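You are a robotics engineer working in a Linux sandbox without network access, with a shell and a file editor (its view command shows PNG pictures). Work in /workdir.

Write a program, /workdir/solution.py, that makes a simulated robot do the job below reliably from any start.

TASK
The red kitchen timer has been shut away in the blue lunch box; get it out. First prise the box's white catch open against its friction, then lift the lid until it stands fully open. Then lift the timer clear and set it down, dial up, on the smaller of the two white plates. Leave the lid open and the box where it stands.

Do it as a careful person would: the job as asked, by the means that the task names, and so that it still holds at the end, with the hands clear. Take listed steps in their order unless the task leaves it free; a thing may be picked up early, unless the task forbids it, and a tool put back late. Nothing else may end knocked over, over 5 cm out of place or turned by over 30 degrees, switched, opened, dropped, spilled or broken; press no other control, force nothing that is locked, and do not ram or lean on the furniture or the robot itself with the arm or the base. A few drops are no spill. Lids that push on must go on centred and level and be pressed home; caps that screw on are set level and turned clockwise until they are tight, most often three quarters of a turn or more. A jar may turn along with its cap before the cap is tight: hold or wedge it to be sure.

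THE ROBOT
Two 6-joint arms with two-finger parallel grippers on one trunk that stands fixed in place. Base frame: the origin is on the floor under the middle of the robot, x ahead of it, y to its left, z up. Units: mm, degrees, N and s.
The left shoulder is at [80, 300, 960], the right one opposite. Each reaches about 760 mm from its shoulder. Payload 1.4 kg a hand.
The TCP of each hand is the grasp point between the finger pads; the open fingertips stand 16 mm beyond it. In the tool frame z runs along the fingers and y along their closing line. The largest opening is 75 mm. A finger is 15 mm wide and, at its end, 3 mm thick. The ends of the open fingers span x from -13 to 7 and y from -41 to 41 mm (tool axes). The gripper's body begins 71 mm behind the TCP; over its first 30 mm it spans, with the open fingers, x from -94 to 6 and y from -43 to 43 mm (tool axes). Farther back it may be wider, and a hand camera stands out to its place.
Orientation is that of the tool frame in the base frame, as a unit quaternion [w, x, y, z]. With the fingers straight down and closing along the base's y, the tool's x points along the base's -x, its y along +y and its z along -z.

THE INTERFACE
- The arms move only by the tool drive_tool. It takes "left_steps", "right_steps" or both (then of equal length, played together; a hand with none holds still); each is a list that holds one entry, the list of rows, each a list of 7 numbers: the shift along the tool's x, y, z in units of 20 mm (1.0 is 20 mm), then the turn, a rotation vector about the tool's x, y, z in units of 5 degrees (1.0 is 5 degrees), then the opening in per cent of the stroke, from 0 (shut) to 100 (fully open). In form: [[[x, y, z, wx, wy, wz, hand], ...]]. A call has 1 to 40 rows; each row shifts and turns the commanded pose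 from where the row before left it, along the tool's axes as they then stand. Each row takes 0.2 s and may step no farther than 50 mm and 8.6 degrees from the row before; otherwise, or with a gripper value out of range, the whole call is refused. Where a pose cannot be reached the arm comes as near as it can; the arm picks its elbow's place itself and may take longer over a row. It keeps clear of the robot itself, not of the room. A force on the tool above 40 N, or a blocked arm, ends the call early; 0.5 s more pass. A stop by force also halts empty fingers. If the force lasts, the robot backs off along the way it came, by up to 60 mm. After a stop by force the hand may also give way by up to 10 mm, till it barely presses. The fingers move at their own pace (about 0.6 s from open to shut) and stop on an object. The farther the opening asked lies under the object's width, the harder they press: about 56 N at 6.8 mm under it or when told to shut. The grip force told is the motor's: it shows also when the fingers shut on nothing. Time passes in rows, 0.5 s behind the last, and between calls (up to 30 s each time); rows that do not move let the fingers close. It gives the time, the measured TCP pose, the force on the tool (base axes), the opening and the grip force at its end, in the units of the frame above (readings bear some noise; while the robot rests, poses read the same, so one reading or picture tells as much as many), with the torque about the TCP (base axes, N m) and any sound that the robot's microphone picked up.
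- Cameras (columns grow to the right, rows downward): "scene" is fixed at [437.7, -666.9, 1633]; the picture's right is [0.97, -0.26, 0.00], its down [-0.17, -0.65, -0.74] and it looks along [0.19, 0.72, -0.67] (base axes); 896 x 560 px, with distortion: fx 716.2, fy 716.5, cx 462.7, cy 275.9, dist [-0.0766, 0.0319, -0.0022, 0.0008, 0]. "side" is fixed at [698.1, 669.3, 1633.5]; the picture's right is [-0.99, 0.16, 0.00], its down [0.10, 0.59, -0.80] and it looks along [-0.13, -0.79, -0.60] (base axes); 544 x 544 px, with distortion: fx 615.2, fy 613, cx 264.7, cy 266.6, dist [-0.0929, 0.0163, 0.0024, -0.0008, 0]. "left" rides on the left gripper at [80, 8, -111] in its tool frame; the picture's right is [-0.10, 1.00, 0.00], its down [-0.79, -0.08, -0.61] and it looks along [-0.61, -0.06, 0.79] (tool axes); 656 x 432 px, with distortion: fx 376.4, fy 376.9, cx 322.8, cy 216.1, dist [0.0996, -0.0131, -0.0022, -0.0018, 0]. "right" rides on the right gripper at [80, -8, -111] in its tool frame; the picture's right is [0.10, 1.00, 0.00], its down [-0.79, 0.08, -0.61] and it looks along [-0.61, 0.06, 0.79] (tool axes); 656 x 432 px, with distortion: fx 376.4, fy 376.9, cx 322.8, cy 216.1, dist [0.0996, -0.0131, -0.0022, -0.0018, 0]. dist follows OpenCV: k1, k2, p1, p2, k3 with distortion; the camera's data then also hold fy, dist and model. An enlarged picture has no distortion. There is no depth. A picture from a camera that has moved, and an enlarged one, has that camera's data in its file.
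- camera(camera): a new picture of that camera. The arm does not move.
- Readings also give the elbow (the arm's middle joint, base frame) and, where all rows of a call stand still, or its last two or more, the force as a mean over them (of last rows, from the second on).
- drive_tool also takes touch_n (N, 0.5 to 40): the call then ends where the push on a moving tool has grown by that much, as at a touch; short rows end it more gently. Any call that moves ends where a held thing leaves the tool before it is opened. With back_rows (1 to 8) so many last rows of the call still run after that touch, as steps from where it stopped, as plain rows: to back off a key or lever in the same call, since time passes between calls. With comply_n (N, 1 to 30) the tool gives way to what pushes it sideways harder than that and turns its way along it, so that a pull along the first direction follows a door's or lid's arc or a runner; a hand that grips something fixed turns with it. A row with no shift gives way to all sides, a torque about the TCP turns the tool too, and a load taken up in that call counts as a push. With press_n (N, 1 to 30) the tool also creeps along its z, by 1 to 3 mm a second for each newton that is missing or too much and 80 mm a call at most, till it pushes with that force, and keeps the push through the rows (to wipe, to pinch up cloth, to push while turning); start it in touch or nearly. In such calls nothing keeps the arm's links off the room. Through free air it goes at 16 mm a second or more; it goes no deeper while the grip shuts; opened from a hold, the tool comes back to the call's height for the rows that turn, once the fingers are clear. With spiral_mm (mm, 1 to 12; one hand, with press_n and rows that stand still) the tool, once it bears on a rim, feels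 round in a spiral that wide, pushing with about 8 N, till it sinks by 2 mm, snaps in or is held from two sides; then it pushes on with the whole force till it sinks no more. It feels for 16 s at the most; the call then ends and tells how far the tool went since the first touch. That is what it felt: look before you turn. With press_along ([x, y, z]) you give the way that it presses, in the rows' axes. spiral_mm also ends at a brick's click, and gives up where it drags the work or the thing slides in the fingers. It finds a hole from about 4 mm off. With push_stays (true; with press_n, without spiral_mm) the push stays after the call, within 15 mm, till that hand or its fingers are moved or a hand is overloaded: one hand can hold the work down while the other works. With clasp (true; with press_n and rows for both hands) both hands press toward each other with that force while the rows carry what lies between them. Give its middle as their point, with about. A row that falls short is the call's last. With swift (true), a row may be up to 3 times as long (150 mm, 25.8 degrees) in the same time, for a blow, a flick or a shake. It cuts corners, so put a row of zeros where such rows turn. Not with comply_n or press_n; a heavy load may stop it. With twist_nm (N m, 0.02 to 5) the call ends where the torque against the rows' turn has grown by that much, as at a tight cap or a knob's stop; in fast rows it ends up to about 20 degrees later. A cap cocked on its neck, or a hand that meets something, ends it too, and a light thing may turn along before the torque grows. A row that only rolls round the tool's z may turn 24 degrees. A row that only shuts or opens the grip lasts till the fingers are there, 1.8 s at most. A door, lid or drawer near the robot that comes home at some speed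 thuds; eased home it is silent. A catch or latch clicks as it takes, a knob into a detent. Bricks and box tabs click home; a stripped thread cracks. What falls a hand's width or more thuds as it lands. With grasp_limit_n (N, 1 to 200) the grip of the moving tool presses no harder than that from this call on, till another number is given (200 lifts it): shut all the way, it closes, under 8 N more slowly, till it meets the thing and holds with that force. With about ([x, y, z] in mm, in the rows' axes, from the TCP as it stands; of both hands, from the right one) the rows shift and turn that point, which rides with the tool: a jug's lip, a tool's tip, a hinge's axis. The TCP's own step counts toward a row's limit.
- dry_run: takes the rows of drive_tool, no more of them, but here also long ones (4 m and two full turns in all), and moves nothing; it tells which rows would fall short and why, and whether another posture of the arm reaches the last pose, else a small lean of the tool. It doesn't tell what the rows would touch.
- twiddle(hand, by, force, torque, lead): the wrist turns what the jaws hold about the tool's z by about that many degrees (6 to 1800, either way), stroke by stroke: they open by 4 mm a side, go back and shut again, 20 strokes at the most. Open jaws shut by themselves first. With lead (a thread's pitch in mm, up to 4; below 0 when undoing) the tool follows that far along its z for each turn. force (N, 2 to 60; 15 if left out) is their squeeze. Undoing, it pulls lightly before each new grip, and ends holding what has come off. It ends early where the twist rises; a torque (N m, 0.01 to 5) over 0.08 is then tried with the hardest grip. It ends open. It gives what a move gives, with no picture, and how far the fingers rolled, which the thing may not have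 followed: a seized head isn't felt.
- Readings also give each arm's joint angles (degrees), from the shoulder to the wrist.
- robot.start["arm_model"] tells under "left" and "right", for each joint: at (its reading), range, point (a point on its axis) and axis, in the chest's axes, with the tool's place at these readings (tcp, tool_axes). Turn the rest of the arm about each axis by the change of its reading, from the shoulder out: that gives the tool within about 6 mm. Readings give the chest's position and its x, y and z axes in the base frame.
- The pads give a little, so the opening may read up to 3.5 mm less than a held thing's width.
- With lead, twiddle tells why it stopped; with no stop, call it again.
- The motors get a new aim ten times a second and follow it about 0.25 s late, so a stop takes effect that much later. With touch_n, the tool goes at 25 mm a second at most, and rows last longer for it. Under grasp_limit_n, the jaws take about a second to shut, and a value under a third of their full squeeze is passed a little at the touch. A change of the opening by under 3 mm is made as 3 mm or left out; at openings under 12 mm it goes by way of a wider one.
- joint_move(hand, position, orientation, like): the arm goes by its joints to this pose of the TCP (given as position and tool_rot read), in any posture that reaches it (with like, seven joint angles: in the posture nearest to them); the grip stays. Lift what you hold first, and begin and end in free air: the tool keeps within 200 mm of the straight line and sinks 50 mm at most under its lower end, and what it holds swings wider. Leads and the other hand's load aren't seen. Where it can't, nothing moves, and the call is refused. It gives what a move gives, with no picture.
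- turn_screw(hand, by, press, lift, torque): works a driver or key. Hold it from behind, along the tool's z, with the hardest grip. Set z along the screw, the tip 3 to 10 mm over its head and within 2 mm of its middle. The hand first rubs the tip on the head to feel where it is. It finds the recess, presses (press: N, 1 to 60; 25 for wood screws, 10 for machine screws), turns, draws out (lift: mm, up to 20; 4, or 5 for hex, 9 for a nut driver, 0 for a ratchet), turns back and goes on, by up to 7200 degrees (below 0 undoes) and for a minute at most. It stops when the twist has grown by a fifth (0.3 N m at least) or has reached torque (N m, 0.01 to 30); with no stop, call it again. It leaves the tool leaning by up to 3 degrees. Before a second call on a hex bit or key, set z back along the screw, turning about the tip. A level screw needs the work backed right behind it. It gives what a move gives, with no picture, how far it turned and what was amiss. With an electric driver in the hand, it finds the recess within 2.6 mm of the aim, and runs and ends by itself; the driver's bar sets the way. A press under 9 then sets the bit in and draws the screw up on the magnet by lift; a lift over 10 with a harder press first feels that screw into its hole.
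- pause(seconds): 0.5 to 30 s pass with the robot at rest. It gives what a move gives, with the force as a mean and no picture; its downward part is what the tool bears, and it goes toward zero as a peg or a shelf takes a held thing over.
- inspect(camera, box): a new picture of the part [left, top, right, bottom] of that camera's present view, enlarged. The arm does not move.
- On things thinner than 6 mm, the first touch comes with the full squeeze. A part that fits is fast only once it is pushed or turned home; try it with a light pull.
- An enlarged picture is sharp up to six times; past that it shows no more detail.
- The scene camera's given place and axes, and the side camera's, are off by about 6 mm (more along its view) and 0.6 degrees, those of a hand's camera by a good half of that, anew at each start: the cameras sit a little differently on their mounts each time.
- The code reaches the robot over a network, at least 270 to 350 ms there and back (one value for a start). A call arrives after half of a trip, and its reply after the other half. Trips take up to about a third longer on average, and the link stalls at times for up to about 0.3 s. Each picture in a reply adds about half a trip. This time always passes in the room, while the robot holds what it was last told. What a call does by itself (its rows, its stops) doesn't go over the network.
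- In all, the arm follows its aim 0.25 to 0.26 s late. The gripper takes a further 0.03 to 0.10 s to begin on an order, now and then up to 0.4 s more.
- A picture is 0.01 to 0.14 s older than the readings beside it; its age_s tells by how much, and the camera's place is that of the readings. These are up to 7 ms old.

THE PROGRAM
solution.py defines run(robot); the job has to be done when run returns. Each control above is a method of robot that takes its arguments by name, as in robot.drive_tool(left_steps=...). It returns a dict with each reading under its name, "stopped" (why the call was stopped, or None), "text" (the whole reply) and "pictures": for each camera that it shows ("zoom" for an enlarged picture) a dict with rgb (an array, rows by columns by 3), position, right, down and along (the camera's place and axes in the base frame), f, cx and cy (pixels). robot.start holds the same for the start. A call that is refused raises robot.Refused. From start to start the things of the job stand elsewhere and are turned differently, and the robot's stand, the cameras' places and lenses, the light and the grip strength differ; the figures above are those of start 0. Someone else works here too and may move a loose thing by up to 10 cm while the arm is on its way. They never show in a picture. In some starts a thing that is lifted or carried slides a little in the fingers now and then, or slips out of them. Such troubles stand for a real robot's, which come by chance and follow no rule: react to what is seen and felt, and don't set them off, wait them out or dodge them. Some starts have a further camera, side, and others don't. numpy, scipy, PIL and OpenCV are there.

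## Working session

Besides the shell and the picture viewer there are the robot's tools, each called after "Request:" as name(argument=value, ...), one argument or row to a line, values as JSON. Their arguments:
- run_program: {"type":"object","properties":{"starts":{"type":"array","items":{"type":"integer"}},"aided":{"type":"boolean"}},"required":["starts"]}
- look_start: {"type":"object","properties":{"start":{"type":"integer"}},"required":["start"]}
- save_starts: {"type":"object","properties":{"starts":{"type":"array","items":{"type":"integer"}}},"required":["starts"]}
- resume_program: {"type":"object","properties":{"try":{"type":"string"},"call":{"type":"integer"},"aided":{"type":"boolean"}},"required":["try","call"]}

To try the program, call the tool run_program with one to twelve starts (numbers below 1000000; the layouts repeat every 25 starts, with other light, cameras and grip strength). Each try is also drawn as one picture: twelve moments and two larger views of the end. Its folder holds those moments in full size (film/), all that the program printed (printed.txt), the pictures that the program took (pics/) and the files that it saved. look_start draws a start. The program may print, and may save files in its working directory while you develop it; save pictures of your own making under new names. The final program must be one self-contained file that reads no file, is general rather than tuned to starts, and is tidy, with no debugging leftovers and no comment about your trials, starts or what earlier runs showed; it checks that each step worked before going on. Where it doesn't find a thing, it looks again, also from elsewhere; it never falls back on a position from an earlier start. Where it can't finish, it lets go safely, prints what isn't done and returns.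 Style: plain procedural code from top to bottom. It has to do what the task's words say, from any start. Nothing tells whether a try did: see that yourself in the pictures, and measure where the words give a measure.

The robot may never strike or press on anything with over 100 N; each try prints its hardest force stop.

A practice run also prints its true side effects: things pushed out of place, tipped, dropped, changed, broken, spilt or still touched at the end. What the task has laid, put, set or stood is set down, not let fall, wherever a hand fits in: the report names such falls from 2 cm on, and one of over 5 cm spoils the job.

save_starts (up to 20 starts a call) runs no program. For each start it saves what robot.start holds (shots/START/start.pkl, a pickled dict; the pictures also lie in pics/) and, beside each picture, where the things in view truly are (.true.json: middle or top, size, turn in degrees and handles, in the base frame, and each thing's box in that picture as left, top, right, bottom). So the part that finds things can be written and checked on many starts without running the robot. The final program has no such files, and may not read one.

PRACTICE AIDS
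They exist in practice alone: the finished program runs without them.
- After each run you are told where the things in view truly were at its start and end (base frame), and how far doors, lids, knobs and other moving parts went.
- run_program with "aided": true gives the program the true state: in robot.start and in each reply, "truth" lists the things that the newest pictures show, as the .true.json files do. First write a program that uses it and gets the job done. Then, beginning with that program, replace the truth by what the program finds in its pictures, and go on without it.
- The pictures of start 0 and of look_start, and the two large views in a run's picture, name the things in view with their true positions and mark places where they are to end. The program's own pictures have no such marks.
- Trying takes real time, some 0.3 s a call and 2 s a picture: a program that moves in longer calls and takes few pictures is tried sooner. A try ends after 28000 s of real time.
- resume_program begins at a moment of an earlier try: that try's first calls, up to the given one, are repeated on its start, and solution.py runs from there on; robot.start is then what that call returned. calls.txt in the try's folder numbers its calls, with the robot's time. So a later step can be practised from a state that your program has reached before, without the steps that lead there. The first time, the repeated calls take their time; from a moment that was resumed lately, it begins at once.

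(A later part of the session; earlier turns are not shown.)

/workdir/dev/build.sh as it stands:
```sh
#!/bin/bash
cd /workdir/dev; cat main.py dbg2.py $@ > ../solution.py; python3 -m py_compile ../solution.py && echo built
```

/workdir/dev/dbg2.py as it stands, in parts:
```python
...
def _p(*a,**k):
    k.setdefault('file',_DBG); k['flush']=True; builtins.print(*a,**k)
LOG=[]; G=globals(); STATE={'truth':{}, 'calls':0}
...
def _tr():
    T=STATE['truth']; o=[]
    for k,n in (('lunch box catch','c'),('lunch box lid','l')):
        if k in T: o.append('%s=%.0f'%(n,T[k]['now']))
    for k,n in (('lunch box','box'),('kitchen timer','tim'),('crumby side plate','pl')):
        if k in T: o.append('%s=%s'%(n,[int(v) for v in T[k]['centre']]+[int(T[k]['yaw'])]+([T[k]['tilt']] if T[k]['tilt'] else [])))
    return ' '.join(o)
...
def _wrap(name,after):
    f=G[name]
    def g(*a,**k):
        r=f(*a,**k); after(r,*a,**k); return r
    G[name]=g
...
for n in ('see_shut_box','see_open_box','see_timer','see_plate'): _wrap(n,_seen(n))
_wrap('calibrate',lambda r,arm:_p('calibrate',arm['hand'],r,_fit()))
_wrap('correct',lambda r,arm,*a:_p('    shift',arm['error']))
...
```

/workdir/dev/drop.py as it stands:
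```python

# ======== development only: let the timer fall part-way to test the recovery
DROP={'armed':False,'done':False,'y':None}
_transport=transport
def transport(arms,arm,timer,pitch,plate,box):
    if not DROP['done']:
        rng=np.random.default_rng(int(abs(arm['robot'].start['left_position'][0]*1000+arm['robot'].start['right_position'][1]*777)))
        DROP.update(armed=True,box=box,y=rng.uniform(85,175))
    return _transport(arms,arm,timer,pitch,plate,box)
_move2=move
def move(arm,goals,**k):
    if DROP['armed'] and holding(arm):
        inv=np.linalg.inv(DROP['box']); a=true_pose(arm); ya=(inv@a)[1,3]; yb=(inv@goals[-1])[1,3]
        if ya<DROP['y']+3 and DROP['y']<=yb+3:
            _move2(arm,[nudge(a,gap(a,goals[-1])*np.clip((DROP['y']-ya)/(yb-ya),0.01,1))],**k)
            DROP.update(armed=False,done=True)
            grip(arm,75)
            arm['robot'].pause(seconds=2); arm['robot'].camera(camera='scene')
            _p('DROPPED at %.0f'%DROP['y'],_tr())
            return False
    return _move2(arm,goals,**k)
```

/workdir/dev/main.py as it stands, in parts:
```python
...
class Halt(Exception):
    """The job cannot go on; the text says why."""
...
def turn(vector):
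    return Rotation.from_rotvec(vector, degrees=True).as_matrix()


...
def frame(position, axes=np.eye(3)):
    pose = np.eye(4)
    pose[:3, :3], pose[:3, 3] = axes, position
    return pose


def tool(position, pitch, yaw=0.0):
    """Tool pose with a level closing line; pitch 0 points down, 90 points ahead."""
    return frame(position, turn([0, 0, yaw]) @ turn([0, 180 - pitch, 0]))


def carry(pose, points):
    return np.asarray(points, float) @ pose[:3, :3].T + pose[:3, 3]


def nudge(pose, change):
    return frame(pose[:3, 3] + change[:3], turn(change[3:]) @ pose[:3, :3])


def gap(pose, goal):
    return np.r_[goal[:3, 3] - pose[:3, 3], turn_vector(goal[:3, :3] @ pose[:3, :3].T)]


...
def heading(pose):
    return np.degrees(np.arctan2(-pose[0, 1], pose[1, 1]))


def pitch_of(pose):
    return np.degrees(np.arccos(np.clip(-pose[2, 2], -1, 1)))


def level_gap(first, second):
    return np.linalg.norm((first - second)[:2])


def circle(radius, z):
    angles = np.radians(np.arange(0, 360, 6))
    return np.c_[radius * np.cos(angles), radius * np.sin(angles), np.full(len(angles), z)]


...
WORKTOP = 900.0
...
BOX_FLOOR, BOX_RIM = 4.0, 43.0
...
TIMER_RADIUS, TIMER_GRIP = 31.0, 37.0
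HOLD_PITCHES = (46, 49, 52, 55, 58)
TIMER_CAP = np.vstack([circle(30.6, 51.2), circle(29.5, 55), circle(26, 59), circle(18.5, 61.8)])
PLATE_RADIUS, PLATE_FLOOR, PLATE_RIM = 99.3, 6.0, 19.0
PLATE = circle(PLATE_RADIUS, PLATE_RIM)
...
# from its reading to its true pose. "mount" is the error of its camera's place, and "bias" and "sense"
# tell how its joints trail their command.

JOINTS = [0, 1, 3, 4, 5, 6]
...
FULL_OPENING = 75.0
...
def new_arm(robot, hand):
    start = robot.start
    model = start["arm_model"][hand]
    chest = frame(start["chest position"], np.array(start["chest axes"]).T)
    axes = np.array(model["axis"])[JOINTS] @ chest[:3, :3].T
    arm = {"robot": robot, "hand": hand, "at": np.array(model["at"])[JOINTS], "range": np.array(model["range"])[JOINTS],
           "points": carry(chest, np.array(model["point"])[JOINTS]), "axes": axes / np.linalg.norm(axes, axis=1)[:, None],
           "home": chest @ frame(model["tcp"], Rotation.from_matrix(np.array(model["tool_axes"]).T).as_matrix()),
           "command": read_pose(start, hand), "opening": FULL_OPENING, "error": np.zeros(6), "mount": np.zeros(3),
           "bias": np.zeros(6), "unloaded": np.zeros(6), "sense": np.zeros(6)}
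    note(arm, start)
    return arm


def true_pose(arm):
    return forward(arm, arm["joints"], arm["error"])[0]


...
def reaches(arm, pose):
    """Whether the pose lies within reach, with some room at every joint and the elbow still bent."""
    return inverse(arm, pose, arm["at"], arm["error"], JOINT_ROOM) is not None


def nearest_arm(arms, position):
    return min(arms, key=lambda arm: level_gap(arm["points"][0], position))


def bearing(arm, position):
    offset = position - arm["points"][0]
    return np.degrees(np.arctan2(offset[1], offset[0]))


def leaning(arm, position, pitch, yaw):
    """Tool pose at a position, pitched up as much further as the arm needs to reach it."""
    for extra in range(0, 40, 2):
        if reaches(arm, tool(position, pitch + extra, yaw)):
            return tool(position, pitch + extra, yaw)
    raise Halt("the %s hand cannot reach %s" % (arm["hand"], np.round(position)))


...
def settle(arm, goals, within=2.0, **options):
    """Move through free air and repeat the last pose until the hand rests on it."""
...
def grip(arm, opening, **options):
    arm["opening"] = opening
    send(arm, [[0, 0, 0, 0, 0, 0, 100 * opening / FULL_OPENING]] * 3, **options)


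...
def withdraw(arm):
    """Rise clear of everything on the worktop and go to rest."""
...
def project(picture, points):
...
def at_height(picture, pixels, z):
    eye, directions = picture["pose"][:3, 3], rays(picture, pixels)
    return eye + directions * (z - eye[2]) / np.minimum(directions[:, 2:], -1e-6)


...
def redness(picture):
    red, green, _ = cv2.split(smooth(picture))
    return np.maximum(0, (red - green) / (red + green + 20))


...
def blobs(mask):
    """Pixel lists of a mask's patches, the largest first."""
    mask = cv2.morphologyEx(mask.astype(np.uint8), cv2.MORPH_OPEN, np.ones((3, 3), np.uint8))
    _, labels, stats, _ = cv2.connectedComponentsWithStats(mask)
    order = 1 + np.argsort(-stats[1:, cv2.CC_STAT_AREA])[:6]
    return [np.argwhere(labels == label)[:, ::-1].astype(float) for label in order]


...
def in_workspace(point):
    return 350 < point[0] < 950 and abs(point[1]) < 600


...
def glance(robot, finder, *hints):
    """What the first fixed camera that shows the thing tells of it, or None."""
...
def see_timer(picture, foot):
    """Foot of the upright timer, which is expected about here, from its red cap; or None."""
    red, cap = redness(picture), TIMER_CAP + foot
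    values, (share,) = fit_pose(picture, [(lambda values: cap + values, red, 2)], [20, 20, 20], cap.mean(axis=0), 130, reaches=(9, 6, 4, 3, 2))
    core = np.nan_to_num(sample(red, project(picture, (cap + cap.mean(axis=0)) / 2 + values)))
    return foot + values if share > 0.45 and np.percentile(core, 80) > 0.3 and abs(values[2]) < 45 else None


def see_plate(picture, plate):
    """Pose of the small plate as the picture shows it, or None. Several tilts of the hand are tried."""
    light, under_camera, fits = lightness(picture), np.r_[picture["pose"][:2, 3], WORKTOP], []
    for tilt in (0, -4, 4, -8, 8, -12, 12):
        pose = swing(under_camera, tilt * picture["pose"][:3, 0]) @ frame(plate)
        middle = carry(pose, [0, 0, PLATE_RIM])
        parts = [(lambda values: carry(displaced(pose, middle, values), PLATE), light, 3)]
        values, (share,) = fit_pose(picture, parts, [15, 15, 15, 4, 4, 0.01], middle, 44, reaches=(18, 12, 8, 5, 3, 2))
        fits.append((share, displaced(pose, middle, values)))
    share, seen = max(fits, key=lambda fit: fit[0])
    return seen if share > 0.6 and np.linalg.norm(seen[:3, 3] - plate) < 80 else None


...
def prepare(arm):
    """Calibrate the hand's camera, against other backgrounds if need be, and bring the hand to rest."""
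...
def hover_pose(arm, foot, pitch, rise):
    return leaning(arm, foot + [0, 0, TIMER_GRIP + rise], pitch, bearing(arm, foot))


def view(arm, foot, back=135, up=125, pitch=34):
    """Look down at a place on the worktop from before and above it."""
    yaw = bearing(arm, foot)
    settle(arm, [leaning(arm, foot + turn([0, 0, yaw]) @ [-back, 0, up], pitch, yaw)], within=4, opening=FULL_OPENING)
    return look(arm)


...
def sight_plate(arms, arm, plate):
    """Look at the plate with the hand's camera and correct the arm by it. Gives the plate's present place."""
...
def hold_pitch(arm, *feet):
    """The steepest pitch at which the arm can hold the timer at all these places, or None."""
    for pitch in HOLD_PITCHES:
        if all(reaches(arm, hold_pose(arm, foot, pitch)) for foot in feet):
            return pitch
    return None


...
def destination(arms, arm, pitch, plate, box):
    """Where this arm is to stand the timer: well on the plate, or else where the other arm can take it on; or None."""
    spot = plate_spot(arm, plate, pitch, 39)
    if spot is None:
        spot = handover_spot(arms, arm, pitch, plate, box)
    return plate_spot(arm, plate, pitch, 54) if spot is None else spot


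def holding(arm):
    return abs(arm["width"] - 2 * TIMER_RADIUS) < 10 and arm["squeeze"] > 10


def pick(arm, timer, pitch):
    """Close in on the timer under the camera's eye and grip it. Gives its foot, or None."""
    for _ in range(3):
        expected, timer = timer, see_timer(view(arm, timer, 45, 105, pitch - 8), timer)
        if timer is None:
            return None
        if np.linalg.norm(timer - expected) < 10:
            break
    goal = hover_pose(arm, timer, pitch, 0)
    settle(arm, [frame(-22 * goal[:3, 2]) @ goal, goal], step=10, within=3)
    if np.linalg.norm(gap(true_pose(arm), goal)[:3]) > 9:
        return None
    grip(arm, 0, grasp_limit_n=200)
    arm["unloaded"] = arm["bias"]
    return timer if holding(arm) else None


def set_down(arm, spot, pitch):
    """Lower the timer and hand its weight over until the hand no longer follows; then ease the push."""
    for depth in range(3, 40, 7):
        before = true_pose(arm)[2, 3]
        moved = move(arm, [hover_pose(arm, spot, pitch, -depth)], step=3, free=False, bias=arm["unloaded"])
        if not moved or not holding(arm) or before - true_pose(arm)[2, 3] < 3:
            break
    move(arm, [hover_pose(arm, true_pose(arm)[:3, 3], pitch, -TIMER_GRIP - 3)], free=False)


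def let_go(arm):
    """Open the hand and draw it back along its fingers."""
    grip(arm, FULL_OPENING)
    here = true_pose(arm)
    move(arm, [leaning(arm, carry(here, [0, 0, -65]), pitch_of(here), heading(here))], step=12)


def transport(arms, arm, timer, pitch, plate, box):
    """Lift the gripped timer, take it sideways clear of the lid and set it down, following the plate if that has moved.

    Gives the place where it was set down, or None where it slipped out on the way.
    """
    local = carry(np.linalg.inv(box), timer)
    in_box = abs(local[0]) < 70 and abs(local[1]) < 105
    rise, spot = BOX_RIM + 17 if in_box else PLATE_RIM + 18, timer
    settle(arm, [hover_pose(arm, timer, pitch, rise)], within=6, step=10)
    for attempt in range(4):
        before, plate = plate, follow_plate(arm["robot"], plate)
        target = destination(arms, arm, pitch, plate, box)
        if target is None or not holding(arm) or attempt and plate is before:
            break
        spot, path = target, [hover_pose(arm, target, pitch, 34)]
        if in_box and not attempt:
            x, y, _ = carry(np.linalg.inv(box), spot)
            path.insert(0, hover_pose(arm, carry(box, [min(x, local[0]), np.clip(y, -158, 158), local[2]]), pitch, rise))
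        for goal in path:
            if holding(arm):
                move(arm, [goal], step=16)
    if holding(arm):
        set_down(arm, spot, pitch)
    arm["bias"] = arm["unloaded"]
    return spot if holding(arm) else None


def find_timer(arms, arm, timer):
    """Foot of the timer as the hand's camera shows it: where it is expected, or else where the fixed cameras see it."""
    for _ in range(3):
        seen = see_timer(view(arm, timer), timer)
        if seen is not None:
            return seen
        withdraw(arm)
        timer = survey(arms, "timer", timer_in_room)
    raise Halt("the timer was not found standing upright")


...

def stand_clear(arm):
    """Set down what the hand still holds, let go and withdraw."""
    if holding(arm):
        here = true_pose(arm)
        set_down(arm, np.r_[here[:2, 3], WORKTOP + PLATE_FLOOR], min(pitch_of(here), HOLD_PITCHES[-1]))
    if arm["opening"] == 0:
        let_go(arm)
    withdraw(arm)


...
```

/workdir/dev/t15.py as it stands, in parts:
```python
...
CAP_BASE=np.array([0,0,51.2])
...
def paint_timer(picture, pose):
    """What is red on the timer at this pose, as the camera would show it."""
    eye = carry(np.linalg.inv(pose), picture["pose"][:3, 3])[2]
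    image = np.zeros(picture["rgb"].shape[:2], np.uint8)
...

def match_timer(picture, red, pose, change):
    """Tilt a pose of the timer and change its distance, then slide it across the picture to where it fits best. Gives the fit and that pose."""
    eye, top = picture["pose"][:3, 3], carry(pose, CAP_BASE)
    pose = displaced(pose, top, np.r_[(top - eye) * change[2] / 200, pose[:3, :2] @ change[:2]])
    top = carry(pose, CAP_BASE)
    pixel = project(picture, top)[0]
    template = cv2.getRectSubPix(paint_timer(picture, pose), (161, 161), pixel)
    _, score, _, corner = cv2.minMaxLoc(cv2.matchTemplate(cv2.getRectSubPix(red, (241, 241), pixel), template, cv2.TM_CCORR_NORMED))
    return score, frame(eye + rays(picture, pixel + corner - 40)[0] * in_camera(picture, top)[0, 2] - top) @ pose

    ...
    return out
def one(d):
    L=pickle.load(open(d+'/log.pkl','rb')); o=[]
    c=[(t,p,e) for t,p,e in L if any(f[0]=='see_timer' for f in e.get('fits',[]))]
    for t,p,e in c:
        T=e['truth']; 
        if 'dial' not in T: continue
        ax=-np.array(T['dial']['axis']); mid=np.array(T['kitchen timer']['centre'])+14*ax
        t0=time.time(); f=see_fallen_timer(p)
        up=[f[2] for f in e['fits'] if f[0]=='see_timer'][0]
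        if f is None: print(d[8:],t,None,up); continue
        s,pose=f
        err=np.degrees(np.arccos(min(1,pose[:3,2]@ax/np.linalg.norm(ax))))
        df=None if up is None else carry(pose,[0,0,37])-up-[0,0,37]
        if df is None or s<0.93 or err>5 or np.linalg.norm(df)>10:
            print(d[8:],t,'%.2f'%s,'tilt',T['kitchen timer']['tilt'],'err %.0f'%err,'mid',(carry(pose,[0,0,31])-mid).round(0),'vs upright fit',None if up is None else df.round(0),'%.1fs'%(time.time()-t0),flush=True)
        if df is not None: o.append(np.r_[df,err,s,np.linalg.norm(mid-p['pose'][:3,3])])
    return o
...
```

```bash
cd /workdir/dev; python3 - <<'EOF'
s=open('t15.py').read()
a=s.index('def match_timer'); b=s.index('def one(d)')
s=s[:a]+'''def resting_timer(picture, pixel, lean):
    """Pose of the timer that leans so, rests on the worktop and shows its cap at this pixel."""
    axes = turn(lean)
    height = 3 + CAP_BASE[2] * axes[2, 2] + TIMER_RADIUS * np.hypot(*axes[:2, 2])
    return frame(at_height(picture, pixel, WORKTOP + height)[0] - axes @ CAP_BASE, axes)

def match_timer(picture, red, pixel, lean):
    template = cv2.getRectSubPix(paint_timer(picture, resting_timer(picture, pixel, lean)), (161, 161), pixel)
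    _, score, _, corner = cv2.minMaxLoc(cv2.matchTemplate(cv2.getRectSubPix(red, (241, 241), pixel), template, cv2.TM_CCORR_NORMED))
    return score, pixel + corner - 40, lean

def see_fallen_timer(picture):
    red = cv2.GaussianBlur(np.clip(redness(picture) - 0.08, 0, 0.3), (0, 0), 1.0)
    out=None
    for pixels in blobs(red > 0.14):
        pixel, lean = pixels.mean(axis=0), np.zeros(3)
        if len(pixels) < 100 or not in_workspace(at_height(picture, pixel, WORKTOP + 50)[0]):
            continue
        for count, step in ((8, 12), (2, 6), (2, 2)):
            leans = lean + step * np.mgrid[-count:count + 1, -count:count + 1, :1].reshape(3, -1).T
            score, pixel, lean = max((match_timer(picture, red, pixel, lean) for lean in leans if np.linalg.norm(lean) < 97), key=lambda fit: fit[0])
        pose=resting_timer(picture,pixel,lean)
        out=out or (score,pose)
        if score>0.8: return score,pose
    return out
'''+s[b:]
open('t15.py','w').write(s)
EOF
OMP_NUM_THREADS=1 python3 t15.py '019*' | sort
```

```text
019_start52 r104 0.96 tilt 90 err 5 mid [  0. -14.   1.] vs upright fit None 0.7s
019_start52 r94 0.84 tilt 90 err 3 mid [-10. -24.   2.] vs upright fit None 0.8s
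019_start52 r99 0.96 tilt 90 err 4 mid [ -1. -15.   1.] vs upright fit None 0.7s
019_start53 r74 0.96 tilt 90 err 0 mid [26. -8. -1.] vs upright fit None 1.0s
019_start54 r67 None None
019_start54 r75 0.87 tilt 90 err 2 mid [ -9. -22.   2.] vs upright fit None 1.0s
019_start54 r80 0.87 tilt 90 err 4 mid [ -9. -22.   2.] vs upright fit None 1.0s
019_start55 l100 0.78 tilt 0 err 27 mid [124. -55. -29.] vs upright fit [132. -70. -34.] 1.5s
019_start55 l97 0.91 tilt 0 err 16 mid [ 79. -35. -33.] vs upright fit [ 88. -50. -36.] 0.7s
019_start55 r81 0.86 tilt 0 err 13 mid [ 58.  97. -34.] vs upright fit None 1.0s
019_start55 r86 0.86 tilt 0 err 13 mid [ 99.  81. -34.] vs upright fit [103.  67. -30.] 0.7s
019_start56 r71 0.98 tilt 27 err 8 mid [ -2. -31.   2.] vs upright fit None 1.0s
019_start56 r76 0.98 tilt 27 err 6 mid [ -7. -22.   3.] vs upright fit None 1.1s
019_start56 r81 0.98 tilt 27 err 6 mid [ -7. -22.   3.] vs upright fit None 1.2s
019_start58 r74 0.97 tilt 23 err 6 mid [ -5. -19.   2.] vs upright fit None 1.1s
019_start58 r79 0.98 tilt 23 err 5 mid [-4. -8.  3.] vs upright fit None 1.1s
019_start58 r84 0.98 tilt 23 err 4 mid [-5. -8.  4.] vs upright fit None 1.0s
019_start59 r79 0.90 tilt 61 err 4 mid [-16. -20.  -0.] vs upright fit None 0.9s
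019_start59 r84 0.93 tilt 61 err 2 mid [-9. -8.  0.] vs upright fit None 1.2s
019_start59 r89 0.93 tilt 61 err 2 mid [-7. -8.  0.] vs upright fit None 1.1s
019_start60 r74 0.88 tilt 90 err 2 mid [15. -7. -4.] vs upright fit None 1.3s
019_start60 r79 0.94 tilt 90 err 1 mid [19.  1. -3.] vs upright fit None 1.3s
019_start60 r84 0.93 tilt 90 err 1 mid [19.  1. -3.] vs upright fit None 1.2s
019_start61 r71 None None
019_start62 l90 0.92 tilt 0 err 14 mid [ 78. -49. -33.] vs upright fit [ 79. -51. -35.] 1.2s
019_start62 l95 0.82 tilt 0 err 24 mid [ 97. -68. -30.] vs upright fit [ 97. -69. -33.] 1.3s
019_start62 r73 0.73 tilt 0 err 36 mid [ 44.  85. -28.] vs upright fit None 1.1s
019_start62 r78 0.88 tilt 0 err 14 mid [ 83.  31. -33.] vs upright fit [ 97.  42. -29.] 1.0s
019_start63 r72 0.90 tilt 70 err 3 mid [ 5.  4. -5.] vs upright fit None 1.1s
019_start63 r78 0.93 tilt 70 err 2 mid [ 7.  8. -6.] vs upright fit None 1.0s
019_start63 r85 0.93 tilt 70 err 0 mid [ 8.  9. -5.] vs upright fit None 1.1s
019_start64 r82 0.85 tilt 90 err 5 mid [ -5. -21.   0.] vs upright fit None 0.7s
019_start64 r88 0.91 tilt 90 err 1 mid [ -4. -13.   3.] vs upright fit None 0.8s
019_start64 r94 0.91 tilt 90 err 3 mid [ -3. -13.   2.] vs upright fit None 0.8s
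15 [ 13.85  -9.78  -3.74   3.42   0.94 203.53] [39.98 23.54 11.66  8.72  0.06 11.84]
19 [ 18.95   0.17  -6.52   3.23   0.97 297.55] [37.74 24.39 13.39  5.79  0.04 13.96]
```

```bash
cd /workdir/dev; python3 - <<'EOF'
s=open('main.py').read()
def rep(a,b):
    global s
    assert s.count(a)==1,(s.count(a),a)
    s=s.replace(a,b)
rep('''TIMER_CAP = np.vstack([circle(30.6, 51.2), circle(29.5, 55), circle(26, 59), circle(18.5, 61.8)])
''','''CAP_BASE = 51.2
TIMER_CAP = np.vstack([circle(30.6, CAP_BASE), circle(29.5, 55), circle(26, 59), circle(18.5, 61.8)])
TIMER_BANDS = [(np.vstack([circle(30.4, low), circle(30.4, high)]), red)
               for low, high, red in ((20, 34, 0), (34, 35.6, 220), (35.6, CAP_BASE, 0))] + [(TIMER_CAP, 255)]
''')
rep('''# tell how its joints trail their command.
''','''# tell how its joints trail their command. "roll" is the turn about the fingers that keeps a held timer's dial up.
''')
rep('''"unloaded": np.zeros(6), "sense": np.zeros(6)}''','''"unloaded": np.zeros(6), "sense": np.zeros(6), "roll": 0.0}''')
rep('''def see_plate(picture, plate):''','''def resting_timer(picture, pixel, lean):
    """Pose of a timer that leans by this rotation vector, rests on the worktop and shows its cap at this pixel."""
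    axes = turn(lean)
    height = 2 + CAP_BASE * axes[2, 2] + TIMER_RADIUS * np.hypot(*axes[:2, 2])
    return frame(at_height(picture, pixel, WORKTOP + height)[0] - CAP_BASE * axes[:, 2], axes)


def match_timer(picture, red, pixel, lean):
    """Paint the red parts of a resting timer and slide them over the picture. Gives the best likeness, its pixel and the lean."""
    pose, image = resting_timer(picture, pixel, lean), np.zeros(red.shape, np.uint8)
    eye = carry(np.linalg.inv(pose), picture["pose"][:3, 3])[2]
    for body, shade in sorted(TIMER_BANDS, key=lambda band: -abs(np.clip(eye, *band[0][[0, -1], 2]) - eye)):
        cv2.fillConvexPoly(image, cv2.convexHull(np.int32(16 * project(picture, carry(pose, body)))), shade, shift=4)
    painted = cv2.getRectSubPix(cv2.GaussianBlur(image, (0, 0), 1.2).astype(np.float32), (161, 161), pixel)
    _, likeness, _, corner = cv2.minMaxLoc(cv2.matchTemplate(cv2.getRectSubPix(red, (241, 241), pixel), painted, cv2.TM_CCORR_NORMED))
    return likeness, pixel + corner - 40, lean


def see_fallen_timer(picture):
    """Pose of a timer that leans or lies anywhere in the picture, or None."""
    red = cv2.GaussianBlur(np.clip(redness(picture) - 0.08, 0, 0.3), (0, 0), 1.0)
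    for pixels in blobs(red > 0.14):
        pixel, lean = pixels.mean(axis=0), np.zeros(3)
        if len(pixels) < 100 or not in_workspace(at_height(picture, pixel, WORKTOP + CAP_BASE)[0]):
            continue
        for count, step in ((8, 12), (2, 6), (2, 2)):
            leans = lean + step * np.mgrid[-count:count + 1, -count:count + 1, :1].reshape(3, -1).T
            fits = [match_timer(picture, red, pixel, lean) for lean in leans if np.linalg.norm(lean) < 97]
            likeness, pixel, lean = max(fits, key=lambda fit: fit[0])
        if likeness > 0.82:
            return resting_timer(picture, pixel, lean)
    return None


def see_plate(picture, plate):''')
rep('''    return leaning(arm, foot + [0, 0, TIMER_GRIP + rise], pitch, bearing(arm, foot))
''','''    return leaning(arm, foot + [0, 0, TIMER_GRIP + rise], pitch, bearing(arm, foot)) @ frame([0, 0, 0], turn([0, 0, arm["roll"]]))
''')
rep('''def view(arm, foot, back=135, up=125, pitch=34):
    """Look down at a place on the worktop from before and above it."""
    yaw = bearing(arm, foot)
''','''def view(arm, foot, back=135, up=125, pitch=34, yaw=None):
    """Look down at a place on the worktop from before and above it."""
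    yaw = bearing(arm, foot) if yaw is None else yaw
''')
rep('''def set_down(arm, spot, pitch):''','''def fallen_grasp(arm, timer):
    """Hand pose across the body of a timer that leans, or on the two ends of one that lies; None where it is out of reach."""
    axis, middle = timer[:3, 2], carry(timer, [0, 0, TIMER_RADIUS]) + [0, 0, 6]
    for pitch in HOLD_PITCHES:
        _, level, ahead = tool(middle, pitch, bearing(arm, middle))[:3, :3].T
        closing = np.cross(axis, ahead) if axis[2] > 0.7 else axis
        closing = closing if closing @ level > 0 else -closing
        axes = np.c_[np.cross(closing, ahead), closing, np.cross(np.cross(closing, ahead), closing)]
        pose = frame(middle, axes / np.linalg.norm(axes, axis=0))
        if pitch_of(pose) < HOLD_PITCHES[-1] + 2 and reaches(arm, pose):
            return pose
    return None


def pick_fallen(arm, timer):
    """Grip a timer that leans or lies and lift it far enough to be rolled. Gives the place of its foot once upright, or None."""
    goal = fallen_grasp(arm, timer)
    timer = see_fallen_timer(view(arm, np.r_[goal[:2, 3], WORKTOP], 80, 115, 34, heading(goal)))
    goal = None if timer is None else fallen_grasp(arm, timer)
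    if goal is None:
        return None
    settle(arm, [goal @ frame([0, 0, -55])])
    move(arm, [goal], step=6, free=False)
    if not close_on(arm, goal, 14):
        return None
    arm["roll"] = 90 * round(goal[:3, 1] @ timer[:3, 2])
    move(arm, [frame([0, 0, 35]) @ goal], step=10)
    return true_pose(arm)[:3, 3] - [0, 0, TIMER_GRIP]


def set_down(arm, spot, pitch):''')
rep('''def pick(arm, timer, pitch):''','''def close_on(arm, goal, within):
    """Shut the hand if it has arrived. Whether it now holds the timer."""
    if np.linalg.norm(gap(true_pose(arm), goal)[:3]) < within:
        grip(arm, 0, grasp_limit_n=200)
    arm["unloaded"] = arm["bias"]
    return holding(arm)


def pick(arm, timer, pitch):''')
rep('''    if np.linalg.norm(gap(true_pose(arm), goal)[:3]) > 9:
        return None
    grip(arm, 0, grasp_limit_n=200)
    arm["unloaded"] = arm["bias"]
    return timer if holding(arm) else None
''','''    return timer if close_on(arm, goal, 9) else None
''')
rep('''    """Open the hand and draw it back along its fingers."""
    grip(arm, FULL_OPENING)
    here = true_pose(arm)
    move(arm, [leaning(arm, carry(here, [0, 0, -65]), pitch_of(here), heading(here))], step=12)
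''','''    """Open the hand, draw it back along its fingers and level it."""
    grip(arm, FULL_OPENING)
    back, arm["roll"] = true_pose(arm) @ frame([0, 0, -70]), 0.0
    move(arm, [back, leaning(arm, back[:3, 3] + [0, 0, 10], pitch_of(back), bearing(arm, back[:3, 3]))], step=12)
''')
rep('''        for goal in path:
            if holding(arm):
                move(arm, [goal], step=16)
''','''        move(arm, path, step=16)
''')
a=s.index('def find_timer'); b=s.index('def stand_clear')
s=s[:a]+'''def find_timer(arms, arm, expected, plate, box):
    """Pose of the timer as the hand's camera shows it: where it is expected, where the fixed cameras see it, or in box or plate."""
    seen = see_timer(view(arm, expected), expected)
    if seen is not None:
        return frame(seen)
    for place in (expected, box[:3, 3], plate):
        for other in arms:
            withdraw(other)
        hint = glance(arm["robot"], timer_in_room)
        place = place if hint is None else hint
        picture = view(arm, place)
        seen = see_timer(picture, place)
        timer = see_fallen_timer(picture) if seen is None else frame(seen)
        if timer is not None:
            return timer
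    raise Halt("the timer was not found")


def move_timer(arms, plate, box):
    """Carry the timer to the plate's middle, in two legs where one arm does not reach that far, and again if it slips."""
    arm, foot, spot = nearest_arm(arms, box[:3, 3]), carry(box, [0, 0, BOX_FLOOR]), None
    for _ in range(10):
        plate = sight_plate(arms, arm, plate)
        timer = find_timer(arms, arm, foot, plate, box)
        foot, standing = timer[:3, 3], timer[2, 2] > 0.999
        if spot is not None and standing and level_gap(foot, plate) < 38:
            return
        able = [other for other in arms if (hold_pitch(other, foot) if standing else fallen_grasp(other, timer)) is not None]
        if not able:
            raise Halt("the timer is out of reach")
        if nearest_arm(able, plate) is not arm:
            withdraw(arm)
            arm = nearest_arm(able, plate)
            prepare(arm)
            continue
        spot = destination(arms, arm, HOLD_PITCHES[-1], plate, box)
        if spot is None:
            raise Halt("no hand reaches both the timer and the plate")
        pitch = standing and hold_pitch(arm, foot, spot) or HOLD_PITCHES[-1]
        gripped, spot = pick(arm, foot, pitch) if standing else pick_fallen(arm, timer), None
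        if gripped is not None:
            spot = transport(arms, arm, gripped, pitch, plate, box)
            foot = np.r_[true_pose(arm)[:2, 3], WORKTOP + BOX_FLOOR]
        let_go(arm)
    raise Halt("the timer did not come to stand on the plate")


'''+s[b:]
open('main.py','w').write(s)
d=open('dbg2.py').read()
d=d.replace("_wrap('calibrate'","""def _fallen(r,picture):
    LOG[-1][2].setdefault('fits',[]).append(('see_fallen_timer',(),r))
    _p('%3d'%STATE['calls'],'see_fallen','FAIL' if r is None else ('mid',carry(r,[0,0,31]),'axis',100*r[:3,2]),_tr())
_wrap('see_fallen_timer',_fallen)
_wrap('calibrate'""",1)
open('dbg2.py','w').write(d)
d=open('drop.py').read()
a=d.index("        inv=np.linalg.inv"); b=d.index("            DROP.update(armed=False")
d=d[:a]+"""        inv=np.linalg.inv(DROP['box']); a=true_pose(arm)
        for i,g in enumerate(goals):
            ya=(inv@a)[1,3]; yb=(inv@g)[1,3]
            if ya<DROP['y']+3 and DROP['y']<=yb+3: break
            a=g
        else: return _move2(arm,goals,**k)
        if 1:
            _move2(arm,list(goals[:i])+[nudge(a,gap(a,g)*np.clip((DROP['y']-ya)/(yb-ya),0.01,1))],**k)
"""+d[b:]
open('drop.py','w').write(d)
EOF
./build.sh drop.py
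```

```text
built
```

Request:
run_program(
  starts=[53,54,56,58,59,60,63,64],
  aided=true,
)

```text
start 53: the program ran to its end; ended at 240 s after 131 calls; force stops 0; side effects: timer tipped; picture: runs/020_start53/film.png
truly, at the start (base frame, mm): lunch box catch middle [594.0, -170.0, 944.0], turned to 0.0 degrees (shut 0.0, open 70.0); lunch box lid middle [667.0, -170.0, 967.0], turned to -0.0 degrees (shut 0.0, open 105.0); crumby side plate middle [665.0, 80.0, 910.0], turned -90.0 degrees; lunch box middle [670.0, -170.0, 921.0], turned -90.0 degrees; cutlery unit drawer middle [798.0, -130.0, 777.0], slid to 0.0 (shut 0.0, open 565.0)
truly, at the end (base frame, mm): lunch box catch middle [595.0, -172.0, 931.0], turned to 68.9 degrees (shut 0.0, open 70.0); lunch box lid middle [792.0, -165.0, 1010.0], turned to 105.0 degrees (shut 0.0, open 105.0); kitchen timer middle [651.0, -219.0, 935.0], turned 37.0 degrees; crumby side plate middle [665.0, 80.0, 910.0], turned -90.0 degrees; dial middle [670.0, -243.0, 935.0], turned to 0.2 degrees (shut 0.0, open 355.0); lunch box middle [680.0, -169.0, 921.0], turned -88.0 degrees
truly, parts that move: lunch box catch turns from 0 (shut) to 70 (open) degrees: 0 at the start, 0 to 68.9 on the way, 68.9 at the end; lunch box lid turns from 0 (shut) to 105 (open) degrees: -0 at the start, -0 to 105 on the way, 105 at the end; cutlery unit drawer slides from 0 (shut) to 565 (open) mm: 0 at the start, 0 to 0 on the way, 0 at the end; dial turns from 0 (shut) to 355 (open) degrees: 0 at the start, 0 to 0.3 on the way, 0.2 at the end
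Stopped, as the timer was not found. Not done: stand the timer on the small plate.

start 54: the program ran to its end; ended at 210 s after 108 calls; force stops 0; side effects: kitchen timer was let fall 3 cm into its place; picture: runs/020_start54/film.png
truly, at the start (base frame, mm): lunch box catch middle [544.0, -170.0, 944.0], turned to 0.0 degrees (shut 0.0, open 70.0); lunch box lid middle [617.0, -170.0, 967.0], turned to -0.0 degrees (shut 0.0, open 105.0); crumby side plate middle [593.0, 115.0, 910.0], turned -102.0 degrees; lunch box middle [620.0, -170.0, 921.0], turned -90.0 degrees; cutlery unit drawer middle [748.0, -130.0, 777.0], slid to 0.0 (shut 0.0, open 565.0); used mug middle [785.0, -425.0, 947.0], turned 110.0 degrees
truly, at the end (base frame, mm): lunch box catch middle [540.0, -171.0, 931.0], turned to 70.0 degrees (shut 0.0, open 70.0); lunch box lid middle [738.0, -168.0, 1010.0], turned to 105.0 degrees (shut 0.0, open 105.0); kitchen timer middle [564.0, -11.0, 917.0], turned -173.0 degrees; crumby side plate middle [593.0, 116.0, 910.0], turned -101.0 degrees; lunch box middle [626.0, -170.0, 921.0], turned -89.0 degrees; dial middle [564.0, -11.0, 948.0], turned to 0.0 degrees (shut 0.0, open 355.0); used mug middle [785.0, -425.0, 947.0], turned 110.0 degrees; cutlery unit drawer middle [748.0, -130.0, 777.0], slid to 0.0 (shut 0.0, open 565.0)
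truly, parts that move: lunch box catch turns from 0 (shut) to 70 (open) degrees: 0 at the start, 0 to 70 on the way, 70 at the end; lunch box lid turns from 0 (shut) to 105 (open) degrees: -0 at the start, -0 to 105 on the way, 105 at the end; cutlery unit drawer slides from 0 (shut) to 565 (open) mm: 0 at the start, 0 to 0 on the way, 0 at the end; dial turns from 0 (shut) to 355 (open) degrees: 0 at the start, 0 to 0.2 on the way, 0 at the end
Stopped, as the left hand cannot reach [588. -33. 972.]. Not done: stand the timer on the small plate.

start 56: the program ran to its end; ended at 256 s after 151 calls; force stops 0; side effects: none; picture: runs/020_start56/film.png
truly, at the start (base frame, mm): lunch box catch middle [594.0, -170.0, 944.0], turned to 0.0 degrees (shut 0.0, open 70.0); lunch box lid middle [667.0, -170.0, 967.0], turned to -0.0 degrees (shut 0.0, open 105.0); crumby side plate middle [608.0, 83.0, 910.0], turned 7.0 degrees; lunch box middle [670.0, -170.0, 921.0], turned -90.0 degrees; cutlery unit drawer middle [798.0, -130.0, 777.0], slid to 0.0 (shut 0.0, open 565.0)
truly, at the end (base frame, mm): lunch box catch middle [602.0, -177.0, 931.0], turned to 69.9 degrees (shut 0.0, open 70.0); lunch box lid middle [799.0, -181.0, 1010.0], turned to 105.0 degrees (shut 0.0, open 105.0); kitchen timer middle [614.0, 84.0, 923.0], turned -42.0 degrees; crumby side plate middle [608.0, 83.0, 910.0], turned 7.0 degrees; dial middle [614.0, 84.0, 954.0], turned to 0.9 degrees (shut 0.0, open 355.0); lunch box middle [687.0, -179.0, 921.0], turned -91.0 degrees
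truly, parts that move: lunch box catch turns from 0 (shut) to 70 (open) degrees: 0 at the start, 0 to 69.9 on the way, 69.9 at the end; lunch box lid turns from 0 (shut) to 105 (open) degrees: -0 at the start, -0 to 105 on the way, 105 at the end; cutlery unit drawer slides from 0 (shut) to 565 (open) mm: 0 at the start, 0 to 0 on the way, 0 at the end; dial turns from 0 (shut) to 355 (open) degrees: 0 at the start, 0 to 1.1 on the way, 0.9 at the end
Done: the lunch box stands open and the timer is on the small plate.

start 58: the program ran to its end; ended at 172 s after 97 calls; force stops 0; side effects: timer tipped; timer on the floor; picture: runs/020_start58/film.png
truly, at the start (base frame, mm): lunch box catch middle [594.0, -170.0, 944.0], turned to 0.0 degrees (shut 0.0, open 70.0); lunch box lid middle [667.0, -170.0, 967.0], turned to -0.0 degrees (shut 0.0, open 105.0); crumby side plate middle [601.0, 127.0, 910.0], turned 91.0 degrees; lunch box middle [670.0, -170.0, 921.0], turned -90.0 degrees; cutlery unit drawer middle [798.0, -130.0, 777.0], slid to 0.0 (shut 0.0, open 565.0)
truly, at the end (base frame, mm): lunch box catch middle [591.0, -170.0, 931.0], turned to 70.0 degrees (shut 0.0, open 70.0); lunch box lid middle [789.0, -171.0, 1010.0], turned to 105.0 degrees (shut 0.0, open 105.0); kitchen timer middle [147.0, -734.0, 31.0], turned -7.0 degrees; crumby side plate middle [601.0, 127.0, 910.0], turned 91.0 degrees; lunch box middle [677.0, -170.0, 921.0], turned -90.0 degrees
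truly, parts that move: lunch box catch turns from 0 (shut) to 70 (open) degrees: 0 at the start, 0 to 70 on the way, 70 at the end; lunch box lid turns from 0 (shut) to 105 (open) degrees: -0 at the start, -0 to 105 on the way, 105 at the end; cutlery unit drawer slides from 0 (shut) to 565 (open) mm: 0 at the start, 0 to 0 on the way, 0 at the end; dial turns from 0 (shut) to 355 (open) degrees: 0 at the start, 0 to 0.1 on the way, 0.1 at the end
Stopped, as the timer was not found. Not done: stand the timer on the small plate.

start 59: the program ran to its end; ended at 185 s after 95 calls; force stops 0; side effects: timer tipped; picture: runs/020_start59/film.png
truly, at the start (base frame, mm): lunch box catch middle [594.0, -170.0, 944.0], turned to 0.0 degrees (shut 0.0, open 70.0); lunch box lid middle [667.0, -170.0, 967.0], turned to -0.0 degrees (shut 0.0, open 105.0); crumby side plate middle [632.0, 80.0, 910.0], turned -94.0 degrees; lunch box middle [670.0, -170.0, 921.0], turned -90.0 degrees; cutlery unit drawer middle [798.0, -130.0, 777.0], slid to 0.0 (shut 0.0, open 565.0)
truly, at the end (base frame, mm): lunch box catch middle [594.0, -166.0, 931.0], turned to 70.0 degrees (shut 0.0, open 70.0); lunch box lid middle [791.0, -172.0, 1010.0], turned to 105.0 degrees (shut 0.0, open 105.0); kitchen timer middle [712.0, -31.0, 931.0], turned -57.0 degrees; crumby side plate middle [632.0, 82.0, 910.0], turned -92.0 degrees; lunch box middle [679.0, -169.0, 921.0], turned -92.0 degrees; dial middle [738.0, -15.0, 931.0], turned to 37.6 degrees (shut 0.0, open 355.0)
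truly, parts that move: lunch box catch turns from 0 (shut) to 70 (open) degrees: 0 at the start, 0 to 70 on the way, 70 at the end; lunch box lid turns from 0 (shut) to 105 (open) degrees: -0 at the start, -0 to 105 on the way, 105 at the end; cutlery unit drawer slides from 0 (shut) to 565 (open) mm: 0 at the start, 0 to 0 on the way, 0 at the end; dial turns from 0 (shut) to 355 (open) degrees: 0 at the start, 0 to 40.2 on the way, 37.6 at the end
Stopped, as the right hand cannot reach [642. -40. 984.]. Not done: stand the timer on the small plate.

start 60: the program ran to its end; ended at 236 s after 127 calls; force stops 0; side effects: none; picture: runs/020_start60/film.png
truly, at the start (base frame, mm): lunch box catch middle [594.0, -120.0, 944.0], turned to 0.0 degrees (shut 0.0, open 70.0); lunch box lid middle [667.0, -120.0, 967.0], turned to -0.0 degrees (shut 0.0, open 105.0); crumby side plate middle [606.0, 124.0, 910.0], turned 174.0 degrees; lunch box middle [670.0, -120.0, 921.0], turned -90.0 degrees
truly, at the end (base frame, mm): lunch box catch middle [584.0, -122.0, 931.0], turned to 69.7 degrees (shut 0.0, open 70.0); lunch box lid middle [781.0, -120.0, 1010.0], turned to 105.0 degrees (shut 0.0, open 105.0); kitchen timer middle [578.0, 141.0, 923.0], turned 153.0 degrees; crumby side plate middle [606.0, 124.0, 910.0], turned 175.0 degrees; dial middle [578.0, 141.0, 954.0], turned to 0.2 degrees (shut 0.0, open 355.0); lunch box middle [669.0, -121.0, 921.0], turned -89.0 degrees
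truly, parts that move: lunch box catch turns from 0 (shut) to 70 (open) degrees: 0 at the start, 0 to 69.7 on the way, 69.7 at the end; lunch box lid turns from 0 (shut) to 105 (open) degrees: -0 at the start, -0 to 105 on the way, 105 at the end; cutlery unit drawer slides from 0 (shut) to 565 (open) mm: 0 at the start, 0 to 0 on the way, 0 at the end; dial turns from 0 (shut) to 355 (open) degrees: 0 at the start, 0 to 0.2 on the way, 0.2 at the end
Done: the lunch box stands open and the timer is on the small plate.

start 63: the program ran to its end; ended at 202 s after 106 calls; force stops 0; side effects: none; picture: runs/020_start63/film.png
truly, at the start (base frame, mm): lunch box catch middle [544.0, -220.0, 944.0], turned to 0.0 degrees (shut 0.0, open 70.0); lunch box lid middle [617.0, -220.0, 967.0], turned to -0.0 degrees (shut 0.0, open 105.0); crumby side plate middle [579.0, 21.0, 910.0], turned 170.0 degrees; lunch box middle [620.0, -220.0, 921.0], turned -90.0 degrees; cutlery unit drawer middle [748.0, -180.0, 777.0], slid to 0.0 (shut 0.0, open 565.0); used mug middle [785.0, -475.0, 947.0], turned 110.0 degrees
truly, at the end (base frame, mm): lunch box catch middle [541.0, -221.0, 931.0], turned to 70.0 degrees (shut 0.0, open 70.0); lunch box lid middle [739.0, -221.0, 1010.0], turned to 105.0 degrees (shut 0.0, open 105.0); kitchen timer middle [548.0, 30.0, 923.0], turned -112.0 degrees; crumby side plate middle [579.0, 21.0, 910.0], turned 170.0 degrees; lunch box middle [627.0, -221.0, 921.0], turned -90.0 degrees; dial middle [548.0, 30.0, 954.0], turned to 26.1 degrees (shut 0.0, open 355.0); cutlery unit drawer middle [748.0, -180.0, 777.0], slid to 0.0 (shut 0.0, open 565.0); used mug middle [785.0, -475.0, 947.0], turned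 110.0 degrees
truly, parts that move: lunch box catch turns from 0 (shut) to 70 (open) degrees: 0 at the start, 0 to 70 on the way, 70 at the end; lunch box lid turns from 0 (shut) to 105 (open) degrees: -0 at the start, -0 to 105 on the way, 105 at the end; cutlery unit drawer slides from 0 (shut) to 565 (open) mm: 0 at the start, 0 to 0 on the way, 0 at the end; dial turns from 0 (shut) to 355 (open) degrees: 0 at the start, 0 to 29.6 on the way, 26.1 at the end
Done: the lunch box stands open and the timer is on the small plate.

start 64: the program ran to its end; ended at 173 s after 96 calls; force stops 0; side effects: timer tipped; timer on the floor; picture: runs/020_start64/film.png
truly, at the start (base frame, mm): lunch box catch middle [594.0, -120.0, 944.0], turned to 0.0 degrees (shut 0.0, open 70.0); lunch box lid middle [667.0, -120.0, 967.0], turned to -0.0 degrees (shut 0.0, open 105.0); crumby side plate middle [616.0, 150.0, 910.0], turned 168.0 degrees; lunch box middle [670.0, -120.0, 921.0], turned -90.0 degrees
truly, at the end (base frame, mm): lunch box catch middle [588.0, -124.0, 931.0], turned to 69.7 degrees (shut 0.0, open 70.0); lunch box lid middle [785.0, -117.0, 1010.0], turned to 105.0 degrees (shut 0.0, open 105.0); crumby side plate middle [616.0, 151.0, 910.0], turned 167.0 degrees; lunch box middle [674.0, -121.0, 921.0], turned -88.0 degrees
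truly, parts that move: lunch box catch turns from 0 (shut) to 70 (open) degrees: 0 at the start, 0 to 69.7 on the way, 69.7 at the end; lunch box lid turns from 0 (shut) to 105 (open) degrees: -0 at the start, -0 to 105 on the way, 105 at the end; cutlery unit drawer slides from 0 (shut) to 565 (open) mm: 0 at the start, 0 to 0 on the way, -0 at the end; dial turns from 0 (shut) to 355 (open) degrees: 0 at the start, 0 to 2.8 on the way, 2.8 at the end
Stopped, as the timer was not found. Not done: stand the timer on the small plate.
```

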